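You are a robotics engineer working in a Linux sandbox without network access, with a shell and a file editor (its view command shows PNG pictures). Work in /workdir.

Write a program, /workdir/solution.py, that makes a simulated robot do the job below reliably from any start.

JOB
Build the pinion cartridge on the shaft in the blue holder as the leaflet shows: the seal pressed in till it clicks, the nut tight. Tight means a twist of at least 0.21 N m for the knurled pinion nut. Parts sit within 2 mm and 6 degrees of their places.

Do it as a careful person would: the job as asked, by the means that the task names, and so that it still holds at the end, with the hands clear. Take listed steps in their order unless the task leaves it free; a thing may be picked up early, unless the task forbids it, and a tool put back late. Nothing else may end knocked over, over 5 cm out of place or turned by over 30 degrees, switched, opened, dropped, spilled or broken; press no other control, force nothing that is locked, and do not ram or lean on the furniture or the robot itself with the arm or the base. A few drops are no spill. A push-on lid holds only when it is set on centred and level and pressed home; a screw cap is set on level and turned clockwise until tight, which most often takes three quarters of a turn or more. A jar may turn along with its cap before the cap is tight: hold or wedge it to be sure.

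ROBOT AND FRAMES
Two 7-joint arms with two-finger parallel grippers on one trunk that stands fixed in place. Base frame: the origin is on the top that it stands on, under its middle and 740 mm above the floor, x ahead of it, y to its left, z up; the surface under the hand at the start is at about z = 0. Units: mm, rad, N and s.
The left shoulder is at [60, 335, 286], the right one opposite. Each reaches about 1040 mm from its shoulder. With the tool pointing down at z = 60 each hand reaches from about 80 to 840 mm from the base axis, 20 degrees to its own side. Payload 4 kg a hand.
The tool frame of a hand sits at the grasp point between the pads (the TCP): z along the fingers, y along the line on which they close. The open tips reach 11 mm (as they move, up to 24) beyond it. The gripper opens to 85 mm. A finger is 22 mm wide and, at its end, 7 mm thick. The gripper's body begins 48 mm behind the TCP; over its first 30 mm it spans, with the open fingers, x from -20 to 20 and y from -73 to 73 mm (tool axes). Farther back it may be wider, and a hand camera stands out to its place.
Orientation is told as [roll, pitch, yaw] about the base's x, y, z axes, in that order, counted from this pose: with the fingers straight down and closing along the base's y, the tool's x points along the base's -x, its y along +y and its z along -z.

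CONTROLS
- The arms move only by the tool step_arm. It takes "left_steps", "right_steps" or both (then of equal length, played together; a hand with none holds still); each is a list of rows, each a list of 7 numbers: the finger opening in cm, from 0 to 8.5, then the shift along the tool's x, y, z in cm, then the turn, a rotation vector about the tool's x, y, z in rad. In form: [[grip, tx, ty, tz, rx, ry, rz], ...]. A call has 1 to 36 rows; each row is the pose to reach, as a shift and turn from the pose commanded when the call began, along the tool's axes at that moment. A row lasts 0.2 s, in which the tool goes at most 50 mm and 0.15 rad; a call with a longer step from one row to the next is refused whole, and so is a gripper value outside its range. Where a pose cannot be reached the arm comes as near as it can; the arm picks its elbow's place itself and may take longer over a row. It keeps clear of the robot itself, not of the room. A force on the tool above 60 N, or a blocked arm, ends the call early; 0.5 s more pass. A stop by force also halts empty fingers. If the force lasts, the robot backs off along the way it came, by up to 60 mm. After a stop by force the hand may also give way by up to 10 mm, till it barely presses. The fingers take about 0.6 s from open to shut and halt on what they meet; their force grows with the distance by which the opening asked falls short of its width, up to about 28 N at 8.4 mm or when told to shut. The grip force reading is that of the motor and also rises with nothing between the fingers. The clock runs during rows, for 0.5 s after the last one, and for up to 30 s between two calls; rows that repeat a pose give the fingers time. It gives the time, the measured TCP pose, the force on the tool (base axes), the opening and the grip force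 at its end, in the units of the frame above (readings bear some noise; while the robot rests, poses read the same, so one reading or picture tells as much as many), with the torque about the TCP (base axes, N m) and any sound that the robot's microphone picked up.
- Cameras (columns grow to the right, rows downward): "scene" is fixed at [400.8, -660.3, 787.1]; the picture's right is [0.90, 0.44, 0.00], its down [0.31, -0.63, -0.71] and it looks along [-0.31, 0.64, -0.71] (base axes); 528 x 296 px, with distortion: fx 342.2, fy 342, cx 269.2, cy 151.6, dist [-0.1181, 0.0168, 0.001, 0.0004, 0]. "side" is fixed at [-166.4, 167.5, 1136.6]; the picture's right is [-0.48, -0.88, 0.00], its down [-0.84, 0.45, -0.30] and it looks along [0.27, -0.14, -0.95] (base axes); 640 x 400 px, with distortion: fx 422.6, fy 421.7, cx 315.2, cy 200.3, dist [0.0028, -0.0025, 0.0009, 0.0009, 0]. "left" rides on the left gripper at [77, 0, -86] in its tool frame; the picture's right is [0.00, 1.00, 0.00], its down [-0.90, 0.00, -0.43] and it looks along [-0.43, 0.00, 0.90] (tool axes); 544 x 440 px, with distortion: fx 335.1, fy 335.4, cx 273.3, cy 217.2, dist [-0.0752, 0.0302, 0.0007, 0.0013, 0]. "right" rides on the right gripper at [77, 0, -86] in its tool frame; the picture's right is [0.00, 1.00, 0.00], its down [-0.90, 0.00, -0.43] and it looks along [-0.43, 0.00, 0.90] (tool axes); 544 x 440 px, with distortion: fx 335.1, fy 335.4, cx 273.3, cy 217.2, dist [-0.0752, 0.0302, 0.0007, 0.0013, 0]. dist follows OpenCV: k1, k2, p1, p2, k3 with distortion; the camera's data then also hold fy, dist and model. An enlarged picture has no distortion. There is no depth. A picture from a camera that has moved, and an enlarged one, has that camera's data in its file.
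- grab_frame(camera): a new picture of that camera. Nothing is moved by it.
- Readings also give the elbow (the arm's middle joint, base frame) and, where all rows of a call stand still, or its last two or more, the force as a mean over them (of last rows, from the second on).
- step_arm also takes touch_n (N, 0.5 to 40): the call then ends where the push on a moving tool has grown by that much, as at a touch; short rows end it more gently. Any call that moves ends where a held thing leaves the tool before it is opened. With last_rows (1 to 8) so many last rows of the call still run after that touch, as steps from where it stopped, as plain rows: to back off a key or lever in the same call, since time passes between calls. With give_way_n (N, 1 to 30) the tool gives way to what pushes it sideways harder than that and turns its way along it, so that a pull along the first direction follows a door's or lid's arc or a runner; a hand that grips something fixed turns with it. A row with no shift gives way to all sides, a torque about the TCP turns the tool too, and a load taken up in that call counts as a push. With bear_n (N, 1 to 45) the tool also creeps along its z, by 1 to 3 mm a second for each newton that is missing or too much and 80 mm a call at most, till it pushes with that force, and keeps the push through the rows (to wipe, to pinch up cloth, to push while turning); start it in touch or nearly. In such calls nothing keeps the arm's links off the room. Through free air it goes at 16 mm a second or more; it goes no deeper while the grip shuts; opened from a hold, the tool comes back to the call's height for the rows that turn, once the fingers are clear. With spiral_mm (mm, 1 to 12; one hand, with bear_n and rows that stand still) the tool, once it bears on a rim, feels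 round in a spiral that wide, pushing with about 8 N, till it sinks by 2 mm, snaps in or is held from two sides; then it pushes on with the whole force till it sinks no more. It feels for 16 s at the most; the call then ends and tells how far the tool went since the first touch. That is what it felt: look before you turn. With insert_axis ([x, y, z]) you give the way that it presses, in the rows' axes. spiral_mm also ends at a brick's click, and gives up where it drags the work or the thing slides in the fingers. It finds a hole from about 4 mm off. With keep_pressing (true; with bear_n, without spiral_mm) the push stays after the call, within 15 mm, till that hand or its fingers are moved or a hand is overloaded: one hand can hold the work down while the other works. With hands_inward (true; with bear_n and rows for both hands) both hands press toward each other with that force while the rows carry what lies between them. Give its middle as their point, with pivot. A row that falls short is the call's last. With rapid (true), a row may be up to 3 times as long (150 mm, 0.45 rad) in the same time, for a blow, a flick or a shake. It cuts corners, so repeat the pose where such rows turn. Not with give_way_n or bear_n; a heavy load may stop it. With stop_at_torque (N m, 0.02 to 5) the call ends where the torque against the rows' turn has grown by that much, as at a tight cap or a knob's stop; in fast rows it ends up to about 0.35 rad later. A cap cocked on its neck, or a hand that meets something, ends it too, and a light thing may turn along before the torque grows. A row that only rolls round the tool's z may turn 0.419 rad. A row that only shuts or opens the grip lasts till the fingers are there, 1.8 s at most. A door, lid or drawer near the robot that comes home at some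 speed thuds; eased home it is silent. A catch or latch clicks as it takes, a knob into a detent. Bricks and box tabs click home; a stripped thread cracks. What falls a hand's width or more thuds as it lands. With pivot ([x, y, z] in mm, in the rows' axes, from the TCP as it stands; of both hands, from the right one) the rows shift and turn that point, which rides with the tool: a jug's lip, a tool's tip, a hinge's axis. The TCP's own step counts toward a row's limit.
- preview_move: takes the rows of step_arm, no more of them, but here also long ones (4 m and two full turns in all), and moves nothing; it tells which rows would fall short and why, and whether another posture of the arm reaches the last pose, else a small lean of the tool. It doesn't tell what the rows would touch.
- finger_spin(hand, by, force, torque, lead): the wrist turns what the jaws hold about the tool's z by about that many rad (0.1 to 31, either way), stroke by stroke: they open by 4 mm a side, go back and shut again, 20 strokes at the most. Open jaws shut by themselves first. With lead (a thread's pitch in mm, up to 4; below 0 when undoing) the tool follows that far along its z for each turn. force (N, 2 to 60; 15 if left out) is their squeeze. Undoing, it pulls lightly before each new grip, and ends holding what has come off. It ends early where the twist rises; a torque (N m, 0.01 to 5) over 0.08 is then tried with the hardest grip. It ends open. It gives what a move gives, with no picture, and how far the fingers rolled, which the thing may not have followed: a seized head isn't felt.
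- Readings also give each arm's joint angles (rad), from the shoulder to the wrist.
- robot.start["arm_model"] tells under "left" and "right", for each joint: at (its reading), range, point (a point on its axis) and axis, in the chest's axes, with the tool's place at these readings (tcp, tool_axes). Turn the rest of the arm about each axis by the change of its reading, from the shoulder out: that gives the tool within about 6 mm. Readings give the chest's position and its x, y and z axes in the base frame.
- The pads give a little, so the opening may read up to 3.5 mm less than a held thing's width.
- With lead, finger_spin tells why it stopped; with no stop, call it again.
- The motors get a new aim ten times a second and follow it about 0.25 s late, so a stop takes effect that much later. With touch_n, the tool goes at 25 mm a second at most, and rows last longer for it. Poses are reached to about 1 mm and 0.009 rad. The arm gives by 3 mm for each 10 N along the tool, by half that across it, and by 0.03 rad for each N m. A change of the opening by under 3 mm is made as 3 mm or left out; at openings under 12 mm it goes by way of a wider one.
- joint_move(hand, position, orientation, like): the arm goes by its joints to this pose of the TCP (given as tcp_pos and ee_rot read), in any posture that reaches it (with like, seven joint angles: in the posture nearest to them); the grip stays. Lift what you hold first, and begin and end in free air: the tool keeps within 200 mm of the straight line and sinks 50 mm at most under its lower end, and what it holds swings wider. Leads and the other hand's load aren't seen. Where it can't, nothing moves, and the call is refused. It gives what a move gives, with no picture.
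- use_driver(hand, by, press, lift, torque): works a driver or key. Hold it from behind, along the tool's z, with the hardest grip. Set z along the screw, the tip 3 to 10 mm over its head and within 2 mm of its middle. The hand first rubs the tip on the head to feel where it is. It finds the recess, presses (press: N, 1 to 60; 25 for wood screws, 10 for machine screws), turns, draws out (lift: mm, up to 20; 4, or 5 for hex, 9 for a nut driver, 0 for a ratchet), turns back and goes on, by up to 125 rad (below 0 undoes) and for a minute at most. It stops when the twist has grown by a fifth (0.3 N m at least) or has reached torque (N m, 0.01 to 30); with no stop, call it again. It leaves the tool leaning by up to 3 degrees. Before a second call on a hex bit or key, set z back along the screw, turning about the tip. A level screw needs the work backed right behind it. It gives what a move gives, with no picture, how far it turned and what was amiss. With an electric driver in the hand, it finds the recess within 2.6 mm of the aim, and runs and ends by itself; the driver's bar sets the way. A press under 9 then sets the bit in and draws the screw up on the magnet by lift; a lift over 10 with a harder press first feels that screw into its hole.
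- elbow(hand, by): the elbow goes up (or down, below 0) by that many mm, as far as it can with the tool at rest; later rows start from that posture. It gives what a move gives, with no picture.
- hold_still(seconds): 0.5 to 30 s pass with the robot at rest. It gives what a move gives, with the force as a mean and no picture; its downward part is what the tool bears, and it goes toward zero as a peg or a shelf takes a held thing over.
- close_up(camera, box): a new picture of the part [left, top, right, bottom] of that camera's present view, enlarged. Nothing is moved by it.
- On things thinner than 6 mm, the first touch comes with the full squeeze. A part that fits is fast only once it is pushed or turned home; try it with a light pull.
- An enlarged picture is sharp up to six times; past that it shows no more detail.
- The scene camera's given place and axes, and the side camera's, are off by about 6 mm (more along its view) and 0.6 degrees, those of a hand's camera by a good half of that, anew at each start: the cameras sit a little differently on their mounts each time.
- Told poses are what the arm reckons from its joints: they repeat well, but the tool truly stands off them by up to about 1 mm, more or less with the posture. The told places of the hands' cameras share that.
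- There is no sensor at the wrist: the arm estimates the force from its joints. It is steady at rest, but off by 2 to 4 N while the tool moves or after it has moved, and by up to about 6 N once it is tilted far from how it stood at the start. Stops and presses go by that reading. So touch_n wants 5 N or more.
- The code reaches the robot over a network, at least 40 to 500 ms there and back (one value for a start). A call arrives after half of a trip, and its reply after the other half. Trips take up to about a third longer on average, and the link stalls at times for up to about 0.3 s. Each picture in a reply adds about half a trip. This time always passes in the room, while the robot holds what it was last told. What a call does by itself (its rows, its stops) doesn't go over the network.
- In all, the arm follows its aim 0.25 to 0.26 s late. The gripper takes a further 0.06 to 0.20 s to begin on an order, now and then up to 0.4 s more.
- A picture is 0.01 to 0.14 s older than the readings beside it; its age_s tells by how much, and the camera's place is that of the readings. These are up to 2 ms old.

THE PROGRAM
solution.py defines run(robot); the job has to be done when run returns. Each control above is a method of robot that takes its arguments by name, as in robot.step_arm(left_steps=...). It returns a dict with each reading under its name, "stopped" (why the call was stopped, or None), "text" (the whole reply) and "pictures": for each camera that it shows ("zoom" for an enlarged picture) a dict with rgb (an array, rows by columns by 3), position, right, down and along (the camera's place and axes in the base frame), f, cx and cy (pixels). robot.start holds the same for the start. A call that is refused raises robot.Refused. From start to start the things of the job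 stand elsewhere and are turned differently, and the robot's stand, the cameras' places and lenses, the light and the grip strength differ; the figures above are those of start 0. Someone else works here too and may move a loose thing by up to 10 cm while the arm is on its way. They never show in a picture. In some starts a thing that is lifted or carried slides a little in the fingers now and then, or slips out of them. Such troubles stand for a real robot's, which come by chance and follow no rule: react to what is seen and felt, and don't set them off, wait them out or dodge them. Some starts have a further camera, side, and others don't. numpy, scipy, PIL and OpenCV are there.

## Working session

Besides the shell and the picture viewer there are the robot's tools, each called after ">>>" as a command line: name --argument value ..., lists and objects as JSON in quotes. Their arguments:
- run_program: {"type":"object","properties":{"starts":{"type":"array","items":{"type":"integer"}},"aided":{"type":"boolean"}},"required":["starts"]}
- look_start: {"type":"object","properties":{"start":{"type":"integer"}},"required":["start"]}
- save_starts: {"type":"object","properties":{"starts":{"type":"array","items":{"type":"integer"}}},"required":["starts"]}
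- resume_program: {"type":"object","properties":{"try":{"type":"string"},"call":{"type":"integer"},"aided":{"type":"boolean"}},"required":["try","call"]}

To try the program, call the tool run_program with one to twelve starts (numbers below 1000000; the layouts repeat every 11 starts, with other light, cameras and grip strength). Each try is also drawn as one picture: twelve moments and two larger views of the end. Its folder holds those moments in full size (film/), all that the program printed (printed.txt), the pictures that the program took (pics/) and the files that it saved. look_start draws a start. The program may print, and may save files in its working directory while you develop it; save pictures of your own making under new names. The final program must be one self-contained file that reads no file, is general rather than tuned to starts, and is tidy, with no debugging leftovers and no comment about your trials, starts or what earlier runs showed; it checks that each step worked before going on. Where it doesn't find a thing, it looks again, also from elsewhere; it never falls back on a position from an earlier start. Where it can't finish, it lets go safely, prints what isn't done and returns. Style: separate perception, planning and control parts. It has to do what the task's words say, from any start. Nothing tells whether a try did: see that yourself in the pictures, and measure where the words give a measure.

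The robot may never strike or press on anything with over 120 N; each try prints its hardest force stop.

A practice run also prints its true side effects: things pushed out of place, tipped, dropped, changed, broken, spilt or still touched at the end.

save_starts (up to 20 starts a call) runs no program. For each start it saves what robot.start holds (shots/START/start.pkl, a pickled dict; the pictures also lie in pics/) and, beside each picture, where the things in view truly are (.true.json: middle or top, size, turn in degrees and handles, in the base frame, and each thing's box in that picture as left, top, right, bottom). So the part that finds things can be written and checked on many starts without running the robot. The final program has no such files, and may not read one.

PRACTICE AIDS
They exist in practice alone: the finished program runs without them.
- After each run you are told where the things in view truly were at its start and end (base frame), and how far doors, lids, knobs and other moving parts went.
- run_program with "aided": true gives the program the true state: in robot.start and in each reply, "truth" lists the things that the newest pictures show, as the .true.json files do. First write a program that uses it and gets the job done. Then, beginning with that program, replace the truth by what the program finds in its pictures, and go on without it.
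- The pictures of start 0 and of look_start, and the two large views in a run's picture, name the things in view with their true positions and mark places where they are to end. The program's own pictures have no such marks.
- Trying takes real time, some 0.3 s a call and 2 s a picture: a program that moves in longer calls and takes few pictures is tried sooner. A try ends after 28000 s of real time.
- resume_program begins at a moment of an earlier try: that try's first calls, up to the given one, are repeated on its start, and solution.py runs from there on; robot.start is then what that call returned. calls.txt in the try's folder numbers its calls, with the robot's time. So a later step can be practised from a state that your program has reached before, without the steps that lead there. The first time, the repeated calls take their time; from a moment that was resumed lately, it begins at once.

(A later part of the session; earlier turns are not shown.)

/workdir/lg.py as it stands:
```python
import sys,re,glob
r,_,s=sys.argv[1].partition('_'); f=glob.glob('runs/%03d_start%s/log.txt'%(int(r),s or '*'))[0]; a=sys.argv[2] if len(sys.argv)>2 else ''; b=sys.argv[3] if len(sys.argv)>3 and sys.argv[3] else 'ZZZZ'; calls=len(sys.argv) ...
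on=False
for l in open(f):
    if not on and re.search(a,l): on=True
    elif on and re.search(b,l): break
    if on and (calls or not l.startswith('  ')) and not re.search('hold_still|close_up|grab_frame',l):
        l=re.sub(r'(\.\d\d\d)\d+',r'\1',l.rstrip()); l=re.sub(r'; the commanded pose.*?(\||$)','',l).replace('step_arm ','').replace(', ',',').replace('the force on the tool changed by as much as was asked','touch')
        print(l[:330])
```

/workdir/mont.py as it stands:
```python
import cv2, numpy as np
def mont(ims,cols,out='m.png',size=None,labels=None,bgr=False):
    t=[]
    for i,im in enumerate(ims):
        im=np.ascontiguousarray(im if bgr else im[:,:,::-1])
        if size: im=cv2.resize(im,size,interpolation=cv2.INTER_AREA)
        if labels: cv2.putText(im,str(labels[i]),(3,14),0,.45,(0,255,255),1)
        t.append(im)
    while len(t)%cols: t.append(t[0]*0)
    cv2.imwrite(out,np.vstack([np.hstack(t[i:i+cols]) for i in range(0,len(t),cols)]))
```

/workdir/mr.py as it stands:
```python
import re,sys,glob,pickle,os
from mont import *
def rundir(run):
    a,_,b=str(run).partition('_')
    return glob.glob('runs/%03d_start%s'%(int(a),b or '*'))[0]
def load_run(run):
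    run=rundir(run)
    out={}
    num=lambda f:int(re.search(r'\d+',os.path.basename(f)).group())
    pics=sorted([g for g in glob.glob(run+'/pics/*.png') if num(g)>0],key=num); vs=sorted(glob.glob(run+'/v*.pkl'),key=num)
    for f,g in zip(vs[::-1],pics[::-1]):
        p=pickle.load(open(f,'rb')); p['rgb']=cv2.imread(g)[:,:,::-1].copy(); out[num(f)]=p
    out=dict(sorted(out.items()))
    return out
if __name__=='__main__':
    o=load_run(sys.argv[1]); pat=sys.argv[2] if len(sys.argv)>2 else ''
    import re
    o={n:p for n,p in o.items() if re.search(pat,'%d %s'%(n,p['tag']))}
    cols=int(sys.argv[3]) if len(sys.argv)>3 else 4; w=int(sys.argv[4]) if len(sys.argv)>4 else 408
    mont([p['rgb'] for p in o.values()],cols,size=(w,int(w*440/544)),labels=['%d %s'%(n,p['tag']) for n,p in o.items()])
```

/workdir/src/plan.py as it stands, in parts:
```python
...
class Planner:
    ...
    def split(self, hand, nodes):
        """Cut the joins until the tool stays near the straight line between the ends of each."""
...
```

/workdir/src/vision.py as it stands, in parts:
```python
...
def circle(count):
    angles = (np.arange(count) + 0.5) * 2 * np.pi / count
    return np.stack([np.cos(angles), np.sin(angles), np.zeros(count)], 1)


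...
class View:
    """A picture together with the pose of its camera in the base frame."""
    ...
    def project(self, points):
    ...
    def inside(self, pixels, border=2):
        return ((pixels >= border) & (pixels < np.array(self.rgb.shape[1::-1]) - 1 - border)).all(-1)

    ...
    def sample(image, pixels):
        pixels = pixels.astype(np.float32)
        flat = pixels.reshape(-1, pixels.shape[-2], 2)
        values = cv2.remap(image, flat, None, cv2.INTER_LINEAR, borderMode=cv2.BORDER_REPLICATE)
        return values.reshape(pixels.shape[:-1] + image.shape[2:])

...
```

View /workdir/m.png

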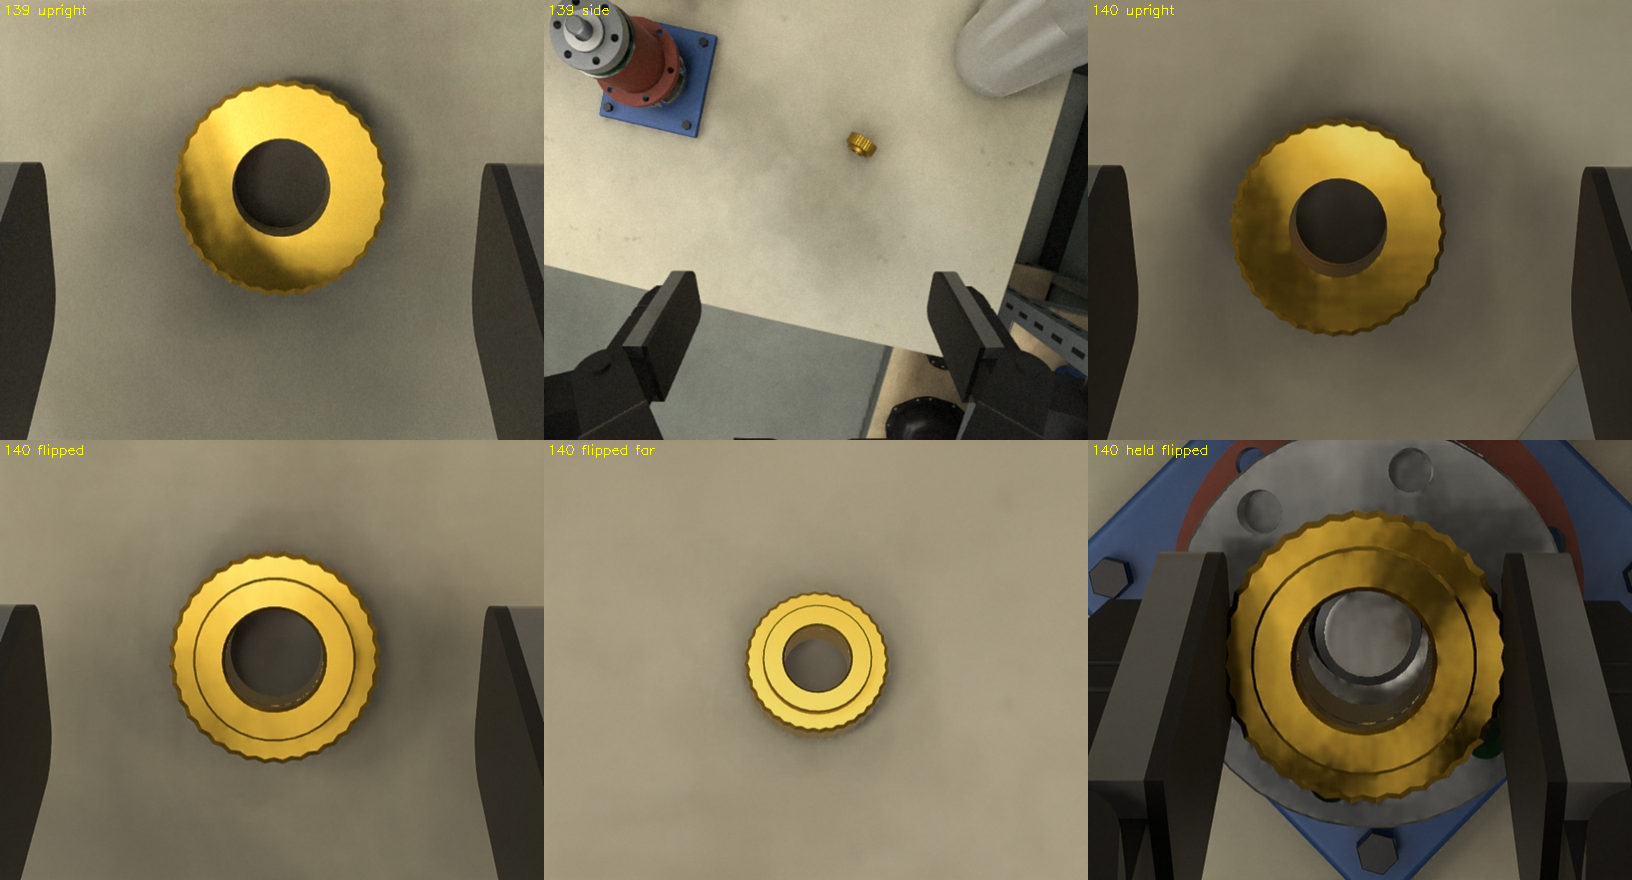

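```bash
cd /workdir && cat src/exp14.py; ls runs | tail -8; python3 lg.py 41 '' '' c | head -70 | cut -c1-220
```

```text
CONFIGS = [  # lean, width, hold, bite, squeeze, play
    (30, 50, -1.5, .6, 18, 8), (30, 50, -1.5, .6, 4, 8), (30, 50, -1, 1.2, 18, 8), (30, 50, -1, 1.2, 4, 8), (30, 50, -2, 0, 18, 8),
    (30, 50, -.5, 1.8, 18, 8), (30, 50, -.5, 1.8, 4, 8), (20, 50, -1.5, .6, 18, 8), (20, 50, -1, 1.2, 18, 8), (38, 50, -1.5, .8, 18, 8), (38, 50, -1.5, .8, 4, 8),
    (10, 50, -1.5, .6, 18, 8), (-15, 50, -1.5, .6, 18, 8), (2, 50, -1.5, .6, 18, 8)]
FLAT = [(0, 42, -1.5, .5, 3, 8), (0, 42, -4, .5, 3, 8), (0, 42, -7, .5, 3, 8), (0, 42, -4, .5, 1.5, 8), (0, 42, -7, .5, 18, 8), (0, 42, 0, .5, 2, 8),
        (10, 42, -3, .2, 3, 8), (20, 42, -3, .2, 3, 8), (5, 42, -3, .2, 3, 8)]


def trials(job, robot, base, configs):
    bench, T = job.bench, robot.truth
    arm = job.arms['left']
    for lean, width, hold, bite, squeeze, play in configs:
        part = replace(base, width=width, hold=hold, bite=bite, squeeze=squeeze, play=play)
        out = []
        try:
            job.planner.whim = 0.3
            arm, st = job.scout.take(job.tactics.on_bench(arm.hand, part, bench.places[part], [np.radians(lean)]), part.opening)
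            job.sight_loose(arm, part, 14)
            t = T[NAMES[part]]
            if t['tilt'] > 5:
                break
            aim = bench.places[part] + hold_offset(st.turns[0], st.lean, part)
            arm.move(aim + 8 * UP)
            f0 = arm.force[2]
            arm.follow(arm.line(aim, speed=15))
            out += ['dz', arm.tcp[2] - aim[2], 'F', arm.force[2] - f0]
            arm.aim = aim
            arm.opening = width - squeeze
            arm.call('step_arm', **{arm.hand + '_steps': [[arm.opening / 10, 0, 0, 0, 0, 0, 0]] * 2})
            out += ['w', arm.width, 'dz', arm.tcp[2] - aim[2], 'F', arm.force[2] - f0, 'gf', arm.reading[arm.hand + '_grip_force']]
            arm.follow(arm.line(aim + 14 * UP, speed=30))
            out += ['lift', arm.width]
            a = arm.aim.copy()
            arm.follow([(a + d * UP, arm.aim_axes) for d in (20, 0, 20, 0, 0)])
            arm.call('hold_still', seconds=4)
            robot.grab_frame(camera=arm.hand)
            out += ['shaken', arm.width, T[NAMES[part]]['foot_top_z'], T[NAMES[part]]['tilt']]
            arm.feel(aim + 0.5 * UP)
            arm.grip(part.opening)
            arm.rise(aim[2] + 40)
        except Trouble as e:
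            out += [str(e)]
        log('TRIAL', (lean, width, hold, squeeze), *out)


def run(robot):
    robot = spy(robot)
    job = Job(robot)
    resume(job, robot, list(job.steps()))
    trials(job, robot, LARGE_CONE, CONFIGS)
    b, part = job.bench, SLINGER
    arm, _ = job.fetch(part)
    for spot in b.free_spots(part, b.first_places[part] * [1, 1, 0]):
        if job.tactics.on_bench(arm.hand, part, spot + 8 * UP, [arm.lean]) and job.tactics.on_bench('left', part.lying_flat(), spot, [0]):
            break
    job.set_down(arm, spot + 8 * UP)
    b.note(part, spot)
    trials(job, robot, SLINGER, FLAT)
039_start138
039_start139
039_start140
039_start141
039_start142
039_start143
040_start136
041_start136
   77 left  t 126.3 [184.7,-327.3,195.1] [0.002,0.525,0.522] F [1.0,-2.4,-0.8] w 58.0 0.1
   78 joint_move left  t 132.4 [191.7,99.9,463.8] [0.0,0.004,2.15] F [0.2,-0.6,0.1] w 58.0 0.0
   79 joint_move left  t 135.7 [303.2,-83.9,301.0] [-0.3,0.403,2.407] F [-0.2,0.5,-0.3] w 58.0 0.0
   80 joint_move left  t 139.0 [135.9,-231.3,83.5] [-0.001,0.521,2.273] F [0.0,-2.6,0.7] w 58.0 0.1
    truth 82 [[140.0,-233.0,8.0],-102.0,0,[0.0,16.0]]
loose [140.88,-232.36,-0.13] 0.937 [0.980,0.970,0.860]
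   83 left  t 141.8 [139.9,-230.7,30.0] [0.0,0.52,2.273] F [-0.5,-1.9,-1.4] w 58.0 0.0
   84 left  t 143.1 [138.9,-230.6,22.5] [0.0,0.521,2.273] F [-1.8,-1.3,0.7] w 58.0 0.0
   85 left  t 144.6 [139.9,-230.6,24.1] [0.002,0.524,2.274] F [-0.8,-0.8,5.0] w 49.2 35.5
   86 left  t 145.9 [140.0,-230.8,35.5] [0.0,0.522,2.274] F [-0.9,-2.4,-3.2] w 49.2 35.8
   87 left  t 147.7 [140.0,-230.6,36.1] [0.0,0.522,2.272] F [0.3,-1.8,-1.2] w 49.2 35.6
    truth 89 [[141.0,-233.0,20.0],-102.0,0,[12.0,28.0]]
   90 left {'touch_n': 6.0} t 154.6 [139.6,-231.6,23.9] [0.002,0.523,2.273] F [0.0,-1.2,2.7] w 49.2 36.2
   91 left  t 156.3 [139.4,-230.2,22.2] [0.0,0.523,2.273] F [-0.3,-1.5,1.1] w 58.4 0.1
   92 left  t 157.4 [139.7,-230.8,61.8] [0.002,0.523,2.273] F [-0.3,-3.5,-1.4] w 58.4 0.1
TRIAL (30,50,-1.5,18) dz 0.913 F 2.1 w 49.2 dz 2.513 F 6.4 gf 35.5 lift 49.2 shaken 49.2 [12.0,28.0] 0
   93 joint_move left  t 158.8 [139.7,-231.0,84.0] [0.002,0.523,2.273] F [-0.6,-2.2,-0.4] w 58.4 0.0
    truth 95 [[141.0,-233.0,8.0],-102.0,0,[0.0,16.0]]
loose [141.17,-232.74,0.11] 0.944 [0.980,0.970,0.879]
   96 left  t 161.5 [140.1,-231.3,30.1] [0.002,0.522,2.272] F [-0.7,-0.4,-0.4] w 58.4 0.1
   97 left  t 162.8 [139.7,-230.8,22.4] [0.0,0.523,2.273] F [0.2,-1.2,1.6] w 58.4 0.2
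   98 left  t 164.3 [139.8,-231.3,24.0] [0.0,0.527,2.269] F [-1.2,1.6,6.0] w 49.2 17.3
   99 left  t 165.6 [140.2,-230.7,35.4] [0.0,0.525,2.269] F [-1.2,-2.0,-1.7] w 49.2 17.4
   100 left  t 167.3 [139.7,-231.0,35.8] [0.0,0.525,2.269] F [-0.3,-1.0,-1.0] w 49.2 17.2
    truth 102 [[141.0,-233.0,20.0],-102.0,0,[12.0,28.0]]
   103 left {'touch_n': 6.0} t 174.3 [139.8,-231.7,24.1] [0.0,0.527,2.269] F [-0.7,-2.2,3.0] w 49.2 17.4
   104 left  t 175.6 [139.5,-230.8,22.1] [0.0,0.527,2.269] F [-1.7,-2.0,0.7] w 58.9 0.3
   105 left  t 176.7 [140.3,-231.3,61.6] [0.0,0.527,2.269] F [-1.1,-1.2,0.0] w 58.9 0.0
TRIAL (30,50,-1.5,4) dz 0.813 F 2.0 w 49.2 dz 2.413 F 6.4 gf 17.3 lift 49.2 shaken 49.2 [12.0,28.0] 0
   106 joint_move left  t 178.0 [139.3,-230.7,84.0] [0.0,0.529,2.269] F [-1.1,-1.4,-0.7] w 58.9 0.0
    truth 108 [[141.0,-234.0,8.0],-102.0,0,[0.0,16.0]]
loose [141.93,-233.52,-0.04] 0.925 [0.980,0.970,0.829]
   109 left  t 180.8 [140.0,-231.1,29.4] [0.0,0.527,2.271] F [-0.6,-1.3,-0.7] w 58.9 0.0
   110 left  t 182.1 [139.9,-230.7,22.3] [0.0,0.527,2.269] F [-0.9,-2.2,1.3] w 58.9 0.0
   111 left  t 183.4 [139.5,-230.8,23.9] [0.0,0.529,2.269] F [-0.6,-2.2,5.7] w 49.2 36.1
   112 left  t 184.9 [140.3,-231.0,35.6] [0.0,0.527,2.269] F [-0.6,-1.4,-2.6] w 49.2 35.4
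   113 left  t 186.6 [140.0,-230.9,35.7] [0.0,0.527,2.269] F [0.1,-2.0,-2.2] w 49.2 36.1
    truth 115 [[142.0,-234.0,20.0],-102.0,0,[12.0,28.0]]
   116 left {'touch_n': 6.0} t 193.5 [140.0,-231.5,23.9] [0.0,0.529,2.271] F [-0.4,0.1,3.5] w 49.2 35.7
   117 left  t 195.4 [139.9,-231.3,23.8] [0.0,0.527,2.269] F [-0.9,-0.8,-0.8] w 58.4 0.0
   118 left  t 196.6 [139.4,-230.7,61.8] [0.0,0.529,2.269] F [-1.2,-2.1,-0.4] w 58.4 0.0
TRIAL (30,50,-1,18) dz 0.813 F 2.0 w 49.2 dz 2.413 F 6.4 gf 36.1 lift 49.2 shaken 49.2 [12.0,28.0] 0
   119 joint_move left  t 198.8 [116.7,-91.4,109.0] [-0.098,0.447,1.92] F [0.0,-4.0,-0.5] w 58.4 0.1
   120 joint_move left  t 200.8 [139.8,-231.6,83.1] [0.002,0.517,2.272] F [0.3,-1.3,0.0] w 58.4 0.1
    truth 122 [[142.0,-234.0,8.0],-102.0,0,[0.0,16.0]]
loose [142.48,-233.84,0.26] 0.918 [0.980,0.970,0.800]
   123 left  t 203.5 [140.2,-231.4,29.6] [0.002,0.519,2.272] F [-0.5,-2.4,-0.7] w 58.4 0.0
   124 left  t 204.8 [140.2,-231.3,22.2] [0.002,0.52,2.273] F [-0.1,-2.2,1.7] w 58.4 0.0
   125 left  t 206.2 [140.2,-230.7,24.0] [-0.002,0.522,2.273] F [-0.7,1.1,4.6] w 49.2 17.6
   126 left  t 207.5 [140.4,-232.0,35.2] [-0.002,0.522,2.273] F [0.4,-1.4,-1.8] w 49.2 18.0
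   127 left  t 209.2 [140.6,-231.2,36.0] [0.0,0.522,2.273] F [-0.3,-1.5,-0.2] w 49.2 17.8
    truth 129 [[142.0,-234.0,20.0],-102.0,0,[12.0,28.0]]
   130 left {'touch_n': 6.0} t 216.2 [141.1,-231.7,23.8] [0.0,0.524,2.272] F [-0.9,-1.4,2.0] w 49.2 17.2
   131 left  t 217.5 [140.3,-231.8,22.3] [0.0,0.524,2.272] F [-1.2,-2.3,-0.1] w 58.9 0.0
   132 left  t 218.6 [140.8,-232.2,62.3] [0.0,0.525,2.272] F [-0.1,-3.2,0.2] w 58.9 0.0
TRIAL (30,50,-1,4) dz 0.713 F 2.4 w 49.2 dz 2.513 F 5.3 gf 17.6 lift 49.2 shaken 49.2 [12.0,28.0] 0
   133 joint_move left  t 220.0 [141.4,-232.8,84.6] [0.0,0.524,2.273] F [-0.5,-0.9,-1.0] w 58.9 0.0
    truth 135 [[143.0,-235.0,8.0],-102.0,0,[0.0,16.0]]
loose [143.6,-234.19,0.14] 0.95 [0.980,0.970,0.899]
   136 left  t 222.8 [142.1,-234.0,29.7] [0.0,0.522,2.272] F [-0.1,-1.3,-0.7] w 58.9 0.0
   137 left  t 224.1 [143.1,-233.7,22.0] [0.0,0.524,2.272] F [-0.1,-0.9,1.5] w 58.9 0.1
   138 left  t 225.6 [142.6,-233.4,24.0] [0.0,0.524,2.272] F [-0.2,-0.6,3.7] w 49.2 35.8
   139 left  t 226.9 [143.4,-232.7,35.3] [-0.002,0.522,2.273] F [-0.1,-1.8,-1.9] w 49.2 35.7
   140 left  t 228.7 [142.6,-233.3,35.7] [-0.002,0.524,2.271] F [0.0,-1.7,-0.3] w 49.2 35.5
    truth 142 [[143.0,-235.0,20.0],-102.0,0,[12.0,28.0]]
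   143 left {'touch_n': 6.0} t 235.6 [142.9,-233.7,24.0] [0.0,0.524,2.271] F [-0.9,-0.2,2.7] w 49.2 35.8
   144 left  t 236.9 [142.9,-233.5,22.3] [0.0,0.524,2.271] F [-0.4,-0.8,0.2] w 58.4 0.1
   145 left  t 238.0 [143.0,-233.1,62.2] [-0.002,0.524,2.271] F [-0.5,-1.4,-0.9] w 58.4 0.0
TRIAL (30,50,-2,18) dz 0.313 F 2.2 w 49.2 dz 2.313 F 4.4 gf 35.8 lift 49.2 shaken 49.2 [12.0,28.0] 0
   146 joint_move left  t 239.4 [140.7,-231.3,82.6] [0.0,0.524,2.272] F [-0.3,-1.4,-0.5] w 58.4 0.1Traceback (most recent call last):
  File "/workdir/lg.py", line 9, in <module>
    print(l[:330])
    ~~~~~^^^^^^^^^
BrokenPipeError: [Errno 32] Broken pipe
```

```bash
cd /workdir && python3 lg.py 39_137 '' 'DONE fit the brass' | cut -c1-200; python3 lg.py 39_142 '' 'DONE fit the brass' | cut -c1-200
```

```text
survey left [272.95,69.82,374.19] None
recognise [218.62,-49.76,15.0] washer 0.894 [0.889,0.980] 20.368
recognise [265.62,140.24,0.0] oil seal 0.904 [0.980,0.920] 5.873
recognise [241.62,-169.76,15.0] brass shim 0.561 [0.920,0.860] 18.601
recognise [230.62,-107.76,15.0] oil slinger 0.85 [0.870,0.899] 19.343
recognise [157.62,155.24,0.0] small bearing cup 0.832 [0.910,0.889] 8.822
recognise [256.62,39.24,0.0] large bearing cone 0.831 [0.990,0.990,0.660] 6.05
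recognise [256.62,39.24,0.0] spacer sleeve 0.461 [0.449,0.490] 1.638
recognise [166.62,278.24,0.0] small bearing cone 0.591 [0.800,0.5] 7.114
survey left [167.07,-166.31,380.02] None
recognise [-12.28,-106.98,0.0] bearing cage 0.54 [0.769,0.330] -1.012
recognise [13.72,-222.98,0.0] large bearing cup 0.798 [0.910,0.819] 8.094
recognise [181.72,-236.98,0.0] spacer sleeve 0.813 [0.769,0.889] 2.207
survey left [217.82,204.46,409.92] None
recognise [258.55,321.6,0.0] nut 0.94 [0.970,0.959] 3.652
recognise [37.55,209.6,0.0] drive flange 0.571 [0.439,0.829] 8.195
survey left [220.98,-318.49,412.94] None
survey right [216.48,343.8,423.92] None
survey left [185.62,-480.09,375.75] None
survey left [185.37,-182.86,406.61] None
survey right [270.29,268.98,421.73] (array([119.544, 31.984]),np.float64(1.570))
===== DONE find the holder and the parts ck 1 call 51 t 101.9 cpu 24
calib [118.86,25.32,140.0] 0.675
calib [117.06,27.05,137.59] 0.963
calib [121.37,26.73,136.77] 0.807
calib [118.76,26.88,135.64] 0.645
calib [119.44,26.24,137.06] 0.96
calib [119.19,25.63,137.11] 0.939
calibrated left 4 [-3.162,-0.305,5.574,0.002,-0.007,0.0] [119.83,30.37,132.01] 4
TROUBLE fit the brass shim the shaft's tip did not show clearly
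calib [117.63,25.9,140.46] 0.717
calib [116.34,28.43,137.4] 0.98
calib [120.43,26.3,136.71] 0.795
calib [117.74,27.64,135.37] 0.687
calib [117.89,26.58,137.35] 0.974
calib [117.89,26.05,137.65] 0.972
calibrated left 5 [-3.727,-1.266,5.573,0.0,-0.005,-0.001] [120.33,30.62,132.01] 4
TROUBLE fit the brass shim the shaft's tip did not show clearly
calib [123.16,27.68,136.75] 0.809
calib [120.97,26.5,136.45] 0.811
calib [127.42,29.67,145.47] 0.684
calib [123.1,27.4,136.86] 0.859
calib [123.15,27.8,136.69] 0.814
calib [123.92,27.2,136.91] 0.872
calibrated left 5 [-3.074,-1.163,5.279,-0.0,-0.009,0.001] [120.01,30.76,132.01] 5
pick left -0.161 0.524 2.576 [0.99,1.0,0.0,1.1,-0.38,1.42,2.44]
loose [246.78,-166.46,14.71] 0.978 [0.980,0.970]
loose [246.81,-166.57,15.13] 0.977 [0.990,0.970]
mount 0.262 1.445 [0.88,0.31,0.0,2.11,-0.56,1.03,2.37]
held [0.28,-0.32,0.0] [-0.4,-0.46] 0.892 tip [120.24,30.01,132.14] 0.992
miss [0.55,-0.22,-0.0] 0.0
held [0.31,-0.2,-0.28] [-0.19,-0.49] 0.902 tip [120.82,30.47,132.13] 0.992
miss [-0.18,0.23,-0.0] 0.0
wound 67.746 [0.1,-0.9,0.4]
down 46.446 wanted 46.5 [0.0,1.2,1.5]
held [0.33,-0.27,-2.03] [-0.09,0.19] 0.468 tip [120.99,30.16,132.0] 0.159
inspect brass shim tip [120.42,30.24,132.0] 30.25 0.392 [0.0,0.0,0.0]
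on shaft 0.453 [-0.21,-0.24,0.39]
survey left [282.47,67.21,408.69] None
recognise [268.73,236.32,0.0] nut 0.867 [0.959,0.899] -7.705
recognise [337.73,78.32,0.0] spacer sleeve 0.472 [0.439,0.569] -4.109
recognise [337.73,78.32,0.0] oil seal 0.865 [0.990,0.860] -7.795
recognise [170.73,142.32,0.0] small bearing cup 0.916 [0.980,0.970] -7.292
recognise [192.73,-161.68,0.0] large bearing cone 0.856 [0.970,0.959,0.870] -9.458
recognise [192.73,-161.68,0.0] spacer sleeve 0.544 [0.389,0.839] -8.723
recognise [225.73,-247.68,0.0] large bearing cup 0.832 [0.990,0.829] -9.692
recognise [47.73,-124.68,0.0] bearing cage 0.824 [0.980,0.810] -9.103
recognise [23.73,126.32,0.0] drive flange 0.553 [0.310,0.870] -4.994
recognise [86.73,224.32,0.0] small bearing cone 0.647 [0.870,0.569] -9.28
survey left [141.67,-186.49,384.84] None
recognise [347.98,-154.69,15.0] washer 0.882 [0.990,0.920] 5.73
recognise [312.98,-343.69,0.0] spacer sleeve 0.825 [0.860,0.949] -9.61
recognise [315.98,-267.69,15.0] brass shim 0.876 [0.970,0.949] 4.377
recognise [331.98,-208.69,15.0] oil slinger 0.872 [0.920,0.959] 6.498
survey right [235.81,-440.59,414.28] None
survey right [184.38,158.99,411.53] None
survey right [300.77,359.23,393.7] None
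survey left [155.59,-80.07,418.47] None
survey right [243.34,-462.48,401.53] None
survey right [348.6,386.31,416.07] None
survey right [229.38,374.62,402.55] None
survey right [233.57,-77.91,404.28] None
survey right [145.58,47.04,418.4] None
survey left [268.61,-457.37,416.1] None
TROUBLE find the holder and the parts not everything was found
survey right [225.97,-44.36,413.47] None
survey right [209.1,263.87,388.42] (array([171.598,-13.631]),np.float64(1.570))
===== DONE find the holder and the parts ck 1 call 81 t 159.8 cpu 28
calib [168.99,-21.31,130.2] 0.772
calib [168.45,-20.85,131.58] 0.761
calib [168.13,-20.06,123.4] 0.845
calib [168.65,-19.25,123.54] 0.889
calib [168.5,-19.47,124.14] 0.94
calib [167.7,-17.8,119.43] 0.901
calibrated left 6 [1.391,-1.344,-8.182,-0.002,-0.001,0.0] [169.83,-20.31,131.98] 3
TROUBLE fit the brass shim the shaft's tip did not show clearly
calib [168.27,-19.81,123.91] 0.753
calib [168.84,-21.22,130.73] 0.732
calib [168.16,-20.53,123.29] 0.89
calib [168.44,-19.84,123.53] 0.904
calib [168.21,-19.56,123.85] 0.896
calib [167.96,-18.99,122.05] 0.897
calibrated left 6 [1.315,-1.236,-8.231,-0.002,-0.001,0.004] [169.84,-20.15,131.98] 4
TROUBLE fit the brass shim the shaft's tip did not show clearly
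calib [168.23,-20.67,123.71] 0.858
calib [168.19,-19.19,122.82] 0.904
calib [171.91,-21.02,132.37] 0.709
calib [177.96,-20.74,141.34] 0.731
calib [176.01,-30.58,151.25] 0.868
calib [178.74,-25.54,150.7] 0.74
calibrated left 6 [-15.317,-9.134,12.393,-0.062,0.007,-0.011] [162.09,-21.44,132.03] 3
TROUBLE fit the brass shim the shaft's tip did not show clearly
calib [173.27,-20.67,136.5] 0.994
calib [173.08,-21.3,135.5] 0.986
calib [172.44,-20.23,136.34] 0.993
calib [173.14,-20.45,136.53] 0.994
calib [173.11,-20.5,135.78] 0.989
calib [173.23,-20.05,136.17] 0.992
calibrated right 6 [0.728,-0.275,5.17,0.006,-0.001,0.003] [169.83,-20.18,132.02] 6
pick right -0.457 0.524 3.548 [-0.4,0.71,-0.55,1.99,0.09,0.98,2.5]
loose [318.48,-270.73,14.43] 0.979 [0.990,0.970]
loose [318.56,-271.01,14.88] 0.987 [0.990,0.980]
mount -0.524 1.055 [0.75,0.31,0.0,2.1,-0.61,0.99,2.28]
held [-0.41,0.01,-0.44] [-0.28,-0.45] 0.945 tip [169.74,-20.22,132.0] 0.813
miss [0.23,0.41,-0.0] 0.0
held [-0.33,-0.03,-0.61] [-0.23,-0.45] 0.938 tip [169.93,-20.05,132.0] 0.743
miss [0.34,-0.29,-0.0] 0.0
held [-0.52,-0.19,-0.48] [-0.23,-0.37] 0.931 tip [169.88,-20.04,132.0] 0.747
miss [0.47,-0.12,-0.0] 0.0
held [-0.52,-0.19,-0.47] [-0.25,-0.3] 0.917 tip [169.9,-20.25,132.01] 0.806
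miss [-0.2,0.28,-0.0] 0.0
wound 67.65 [-2.0,0.5,-0.8]
down 45.95 wanted 46.5 [-1.4,-0.1,1.6]
held [-0.49,-0.09,-0.69] [0.17,-0.13] 0.522 tip [168.25,-19.16,132.01] 0.191
inspect brass shim tip [169.91,-20.24,132.0] 29.75 0.227 [0.0,0.0,0.0]
on shaft 0.496 [0.09,-0.58,-0.05]
```

```bash
cd /workdir && python3 - <<'E'
from mr import *
a=load_run('39_137'); b=load_run('39_142')
ca=[(n,p) for n,p in a.items() if p['tag'].startswith('calibrate')][:6]
cb=[(n,p) for n,p in b.items() if p['tag'].startswith('calibrate')]
cb=cb[:6]+cb[12:24]
l=ca+cb
mont([p['rgb'] for n,p in l],6,size=(300,243),labels=[str(n) for n,p in l])
E
cp m.png m1.png; python3 - <<'E'
from mr import *
a=load_run('39_137'); b=load_run('39_142')
l=[(n,p) for n,p in a.items() if p['tag'].startswith('search')][:8]+[(n,p) for n,p in b.items() if p['tag'].startswith('search')][:12]
mont([p['rgb'] for n,p in l],5,size=(380,307),labels=[str(n) for n,p in l])
E
```

```text
(no output)
```

View /workdir/m1.png

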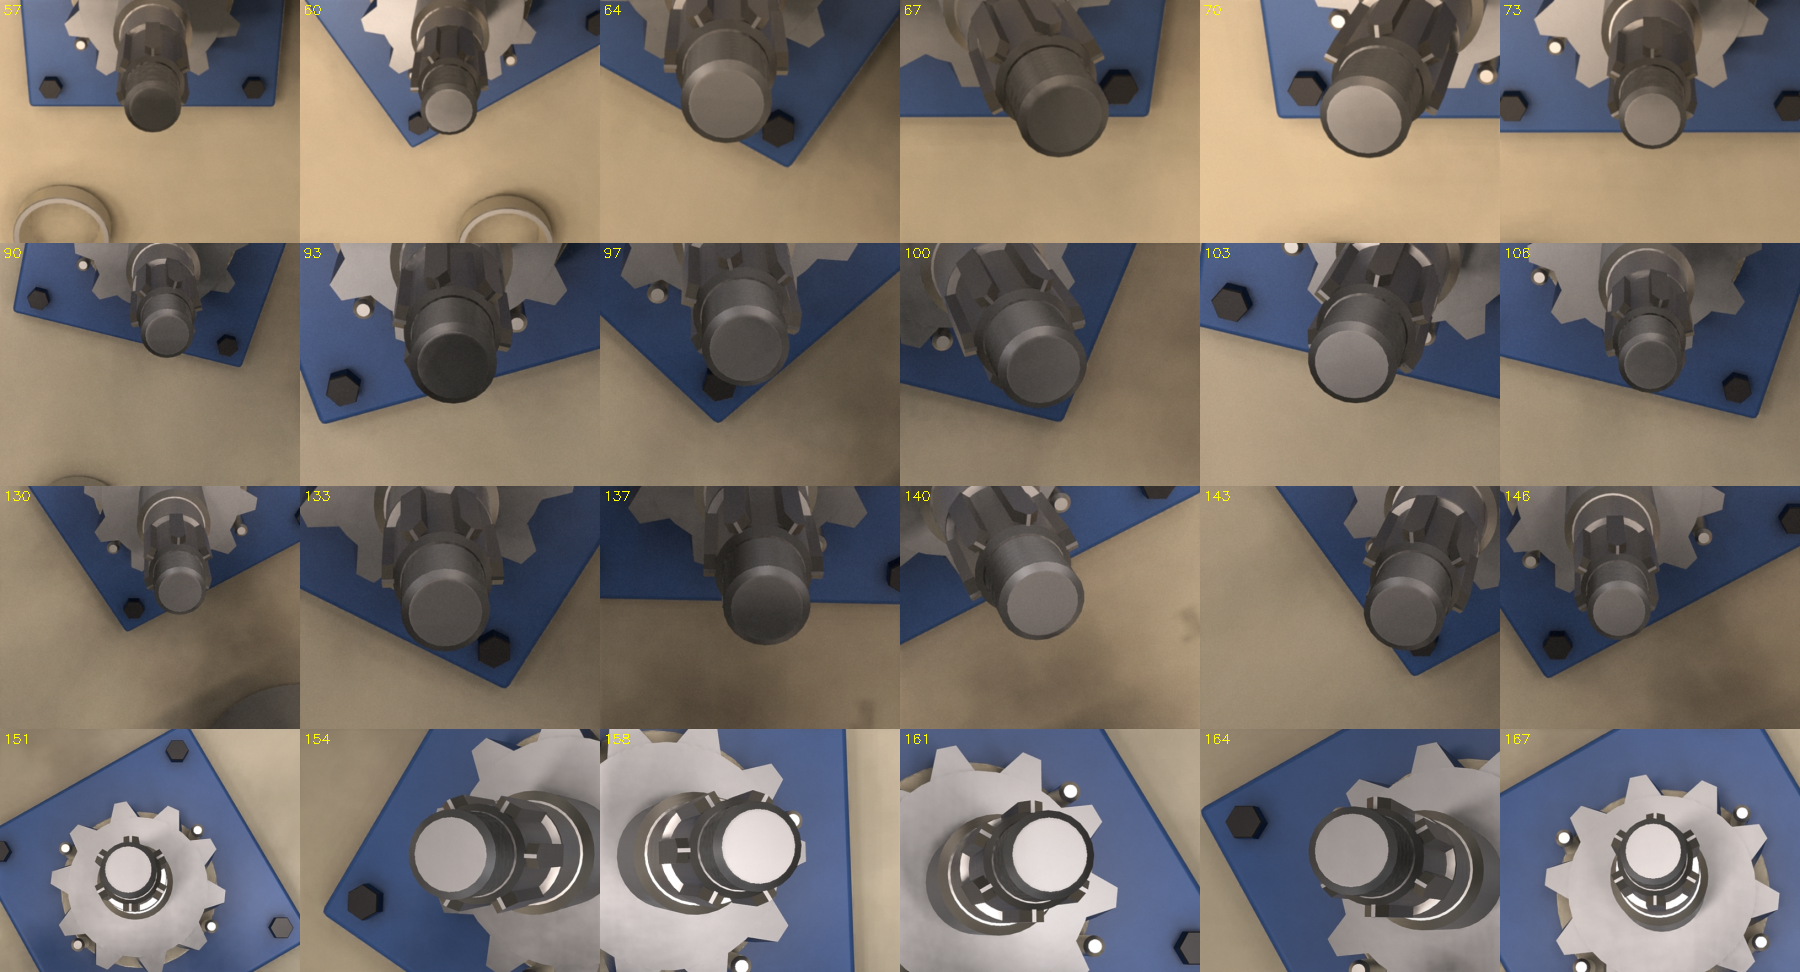

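View /workdir/m.png

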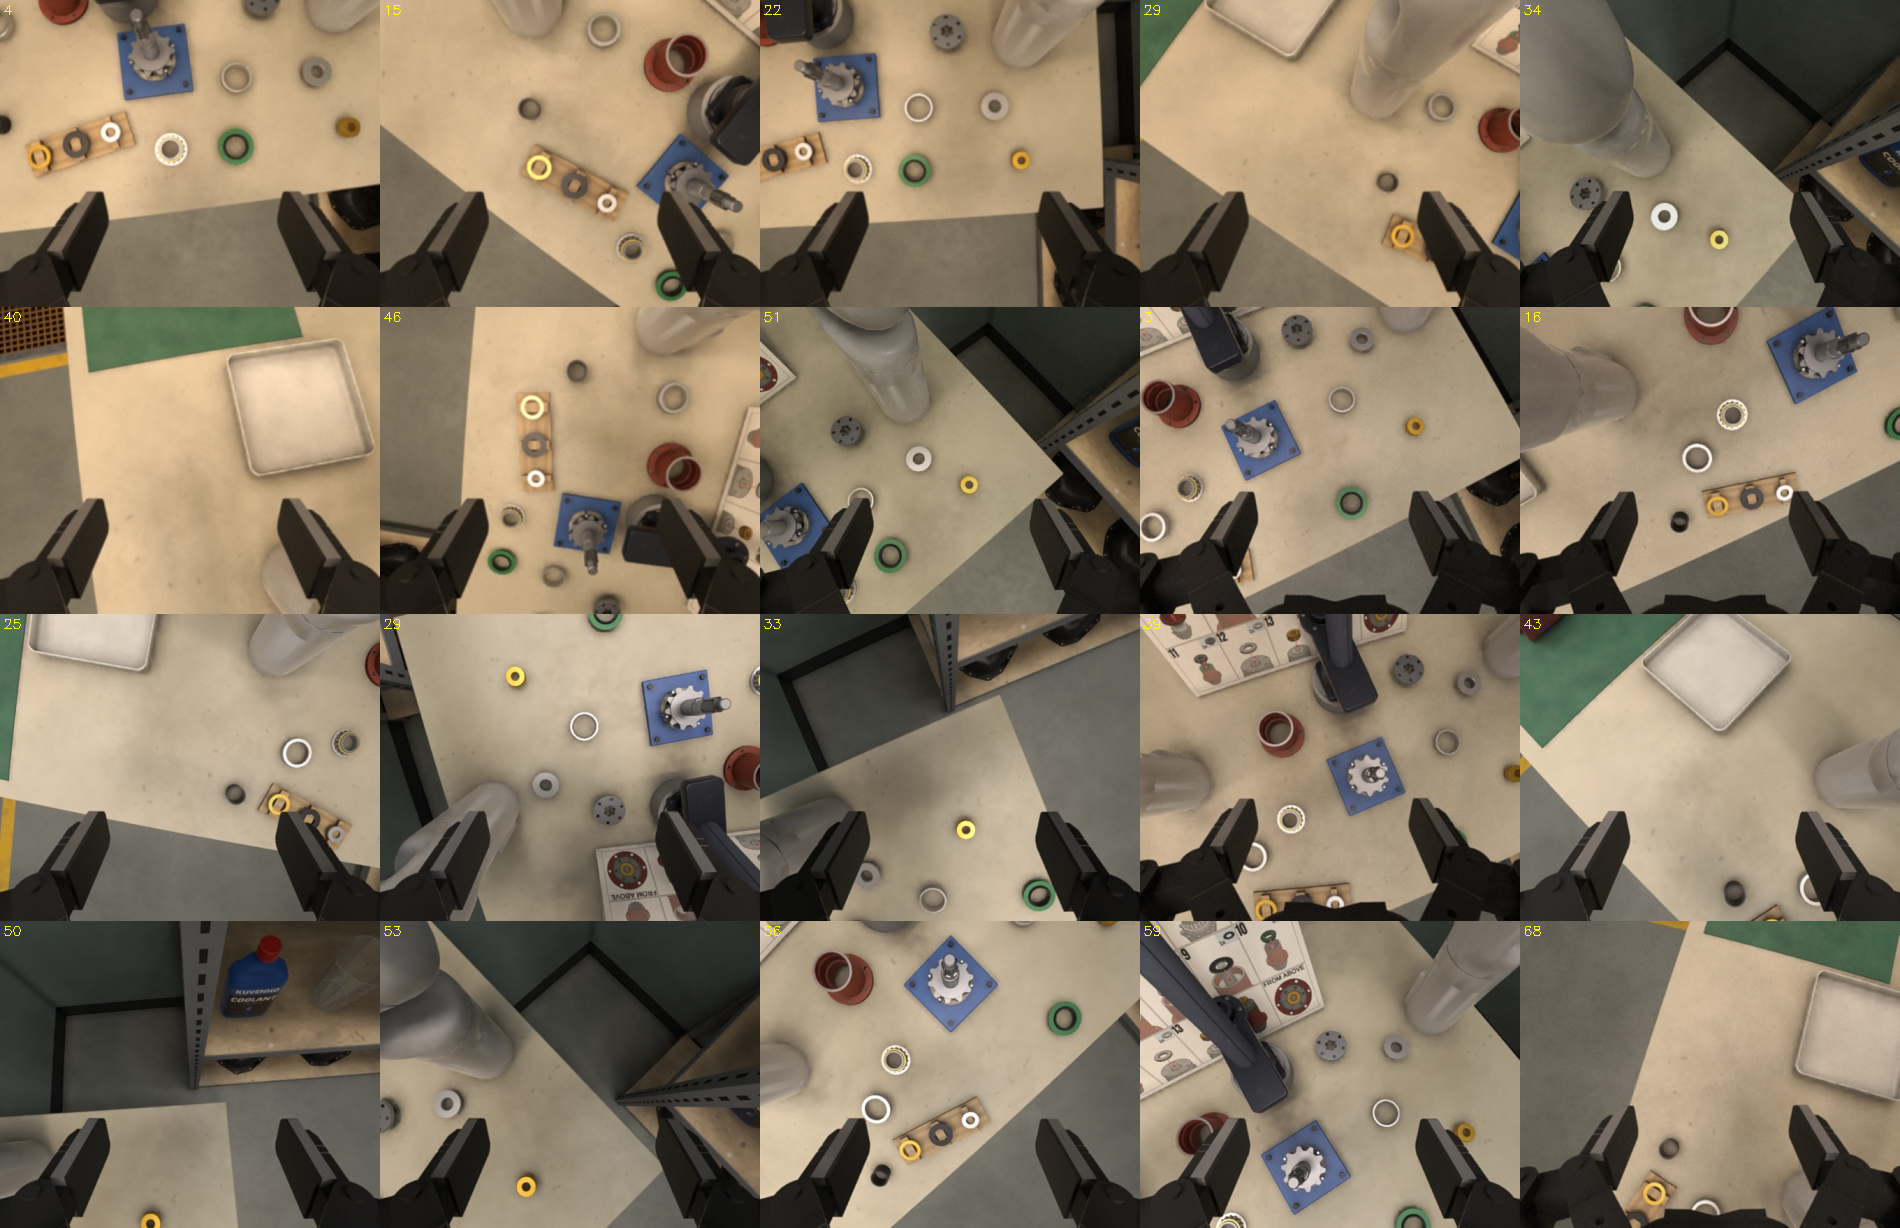

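```bash
cd /workdir && cat vt.py | head -40; cat > t30.py <<'E'
import sys; sys.path.insert(0,'src')
from mr import *
import vision
from vision import *
vision.log=lambda *a:None
import glob,re
for d in sorted(glob.glob('runs/03[59]_*')):
    run='%d_%s'%(int(d[5:8]),d.split('start')[1])
    o=load_run(run)
    seen=set()
    for n,p in o.items():
        if not p['tag'].startswith('search') or p['camera'] in seen: continue
        t={x['name']:x for x in p['truth'] or []}
        if 'pinion shaft' not in t: continue
        v=View(p); c=np.array(t['pinion shaft']['centre']); c[2]=8
        px=v.project(c+42*circle(40))
        if not v.inside(px).all(): continue
        col=np.median(v.sample(v.rgb,px[None])[0],0)
        if col[2]<col[0]: continue
        seen.add(p['camera'])
        b=v.rgb.reshape(-1,3); br=b.mean(1); top=np.median(b[br>np.percentile(br,60)],0)
        f=lambda c:np.round(c/(c.mean()+12),2)
        w=col/top*top.mean()
        print(run,p['camera'],'bench',top,np.round(top/top.mean(),2),'holder',col,'b-r %.2f b-g %.2f'%(f(col)[2]-f(col)[0],f(col)[2]-f(col)[1]),'balanced %.2f %.2f'%(f(w)[2]-f(w)[0],f(w)[2]-f(w)[1]))
E
python3 t30.py
```

```text
import sys; sys.path.insert(0,'/workdir/src')
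from mr import *; from vision import *
def view_of(p,mount=np.zeros(6)):
    h=p['camera']
    if h not in HANDS: return View(p)
    return View(p,camera_pose(np.array(p['reading'][h+'_tcp_pos']),from_rpy(p['reading'][h+'_ee_rot']),mount))
def draw(im,v,rings,s,col=(255,0,255)):
    for r,z in rings:
        uv=v.project((r*circle(36)+z*UP)@tilted(s.tilt).T+s.foot)
        for u in uv: cv2.circle(im,(int(round(u[0]*8)),int(round(u[1]*8))),4,col,-1,cv2.LINE_AA,3)
35_121 right bench [214. 193. 164.] [1.12 1.01 0.86] holder [104.041016 119.260254 159.20703 ] b-r 0.39 b-g 0.29 balanced 0.65 0.47
35_121 left bench [244. 225. 191.] [1.11 1.02 0.87] holder [ 78.10449  99.92969 134.3164 ] b-r 0.49 b-g 0.30 balanced 0.70 0.47
35_122 left bench [161. 152. 134.] [1.08 1.02 0.9 ] holder [ 50.134766  74.06055  105.88867 ] b-r 0.62 b-g 0.35 balanced 0.79 0.50
35_122 right bench [144. 132. 114.] [1.11 1.02 0.88] holder [ 64.06152   75.66699  104.793945] b-r 0.43 b-g 0.31 balanced 0.65 0.47
35_123 left bench [178. 174. 157.] [1.05 1.03 0.93] holder [ 73.305176  98.20166  134.71875 ] b-r 0.54 b-g 0.32 balanced 0.66 0.43
35_123 right bench [192. 181. 160.] [1.08 1.02 0.9 ] holder [48.929688 46.435547 49.15625 ] b-r 0.01 b-g 0.05 balanced 0.15 0.15
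35_124 left bench [176. 168. 147.] [1.08 1.03 0.9 ] holder [ 71.24902  90.10547 126.81592] b-r 0.51 b-g 0.34 balanced 0.68 0.48
35_125 left bench [179. 173. 157.] [1.06 1.02 0.93] holder [50.15039  62.631836 93.2832  ] b-r 0.54 b-g 0.38 balanced 0.65 0.48
35_125 right bench [169. 162. 147.] [1.06 1.02 0.92] holder [ 61.013184  73.96777  101.375   ] b-r 0.45 b-g 0.31 balanced 0.57 0.40
35_126 left bench [206. 189. 160.] [1.11 1.02 0.86] holder [ 84.234375 106.43115  137.03418 ] b-r 0.44 b-g 0.25 balanced 0.66 0.43
35_126 right bench [173. 165. 147.] [1.07 1.02 0.91] holder [ 76.38672  92.75781 129.70312] b-r 0.48 b-g 0.33 balanced 0.63 0.46
35_127 left bench [170. 156. 141.] [1.09 1.   0.91] holder [ 71.191895  83.34375  124.617676] b-r 0.51 b-g 0.40 balanced 0.67 0.51
35_127 right bench [160. 157. 136.] [1.06 1.04 0.9 ] holder [50.010742 51.379883 61.831055] b-r 0.18 b-g 0.16 balanced 0.32 0.28
35_128 left bench [155. 152. 134.] [1.05 1.03 0.91] holder [ 58.500977  76.78174  111.92383 ] b-r 0.57 b-g 0.38 balanced 0.70 0.51
35_128 right bench [149. 139. 120.] [1.1  1.02 0.88] holder [44.98242 60.87793 91.42432] b-r 0.60 b-g 0.40 balanced 0.78 0.55
35_129 left bench [157. 151. 132.] [1.07 1.03 0.9 ] holder [ 66.82959   83.859375 118.328125] b-r 0.50 b-g 0.34 balanced 0.67 0.49
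35_130 left bench [157. 149. 133.] [1.07 1.02 0.91] holder [ 62.802246  80.515625 114.47266 ] b-r 0.53 b-g 0.35 balanced 0.67 0.47
35_131 left bench [153. 151. 134.] [1.05 1.03 0.92] holder [ 63.501953  83.63086  113.73242 ] b-r 0.51 b-g 0.30 balanced 0.63 0.43
35_131 right bench [147. 139. 119.] [1.09 1.03 0.88] holder [48.27246 63.76367 92.45215] b-r 0.55 b-g 0.35 balanced 0.73 0.52
39_132 right bench [180. 174. 158.] [1.05 1.02 0.93] holder [ 97.62793 117.76318 158.28076] b-r 0.45 b-g 0.30 balanced 0.57 0.41
39_133 right bench [178. 178. 164.] [1.03 1.03 0.95] holder [ 84.381836 105.0625   152.12988 ] b-r 0.54 b-g 0.38 balanced 0.62 0.46
39_134 left bench [159. 144. 114.] [1.14 1.04 0.82] holder [61.35742  74.87793  97.981445] b-r 0.41 b-g 0.26 balanced 0.70 0.50
39_135 left bench [180. 161. 131.] [1.14 1.02 0.83] holder [ 76.57031  88.57129 116.89111] b-r 0.38 b-g 0.26 balanced 0.67 0.49
39_135 right bench [159. 150. 128.] [1.09 1.03 0.88] holder [51.811523 67.50586  90.9541  ] b-r 0.48 b-g 0.29 balanced 0.67 0.45
39_136 left bench [158. 158. 144.] [1.03 1.03 0.94] holder [42.76953  57.069336 86.30371 ] b-r 0.59 b-g 0.40 balanced 0.68 0.49
39_136 right bench [168. 163. 144.] [1.06 1.03 0.91] holder [ 72.65137  87.24805 117.43945] b-r 0.42 b-g 0.28 balanced 0.57 0.42
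39_137 left bench [210. 180. 140.] [1.19 1.02 0.79] holder [ 86.59863   99.57861  116.416016] b-r 0.26 b-g 0.15 balanced 0.63 0.42
39_137 right bench [163. 149. 121.] [1.13 1.03 0.84] holder [ 60.79883  76.50879 101.16016] b-r 0.45 b-g 0.27 balanced 0.70 0.49
39_138 left bench [193. 179. 145.] [1.12 1.04 0.84] holder [ 80.1875    98.015625 131.02441 ] b-r 0.44 b-g 0.29 balanced 0.71 0.52
39_139 left bench [215. 200. 171.] [1.1  1.02 0.88] holder [100.413086 118.01953  154.50586 ] b-r 0.39 b-g 0.26 balanced 0.61 0.43
39_139 right bench [153. 148. 129.] [1.07 1.03 0.9 ] holder [ 76.14844  88.89844 112.57031] b-r 0.35 b-g 0.23 balanced 0.51 0.37
39_140 left bench [174. 160. 131.] [1.12 1.03 0.85] holder [ 73.85742  91.61865 118.09766] b-r 0.42 b-g 0.25 balanced 0.67 0.46
39_140 right bench [168. 156. 128.] [1.12 1.04 0.85] holder [54.16797  56.503906 74.77832 ] b-r 0.28 b-g 0.24 balanced 0.52 0.44
39_141 left bench [169. 154. 132.] [1.11 1.02 0.87] holder [ 63.875977  77.44336  110.89551 ] b-r 0.49 b-g 0.34 balanced 0.71 0.52
39_141 right bench [134. 127. 109.] [1.09 1.03 0.88] holder [38.998047 40.17285  44.726074] b-r 0.11 b-g 0.09 balanced 0.27 0.22
39_142 left bench [183. 163. 136.] [1.14 1.01 0.85] holder [ 79.75293   92.424805 126.54297 ] b-r 0.42 b-g 0.30 balanced 0.68 0.50
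39_142 right bench [197. 180. 156.] [1.11 1.01 0.88] holder [102.30078 113.20703 153.53906] b-r 0.38 b-g 0.30 balanced 0.59 0.45
39_143 right bench [255. 236. 194.] [1.12 1.03 0.85] holder [135.46973 152.10205 191.17773] b-r 0.32 b-g 0.22 balanced 0.58 0.44
39_143 left bench [172. 160. 137.] [1.1  1.02 0.88] holder [41.279785 49.524902 63.566895] b-r 0.35 b-g 0.22 balanced 0.54 0.37
```

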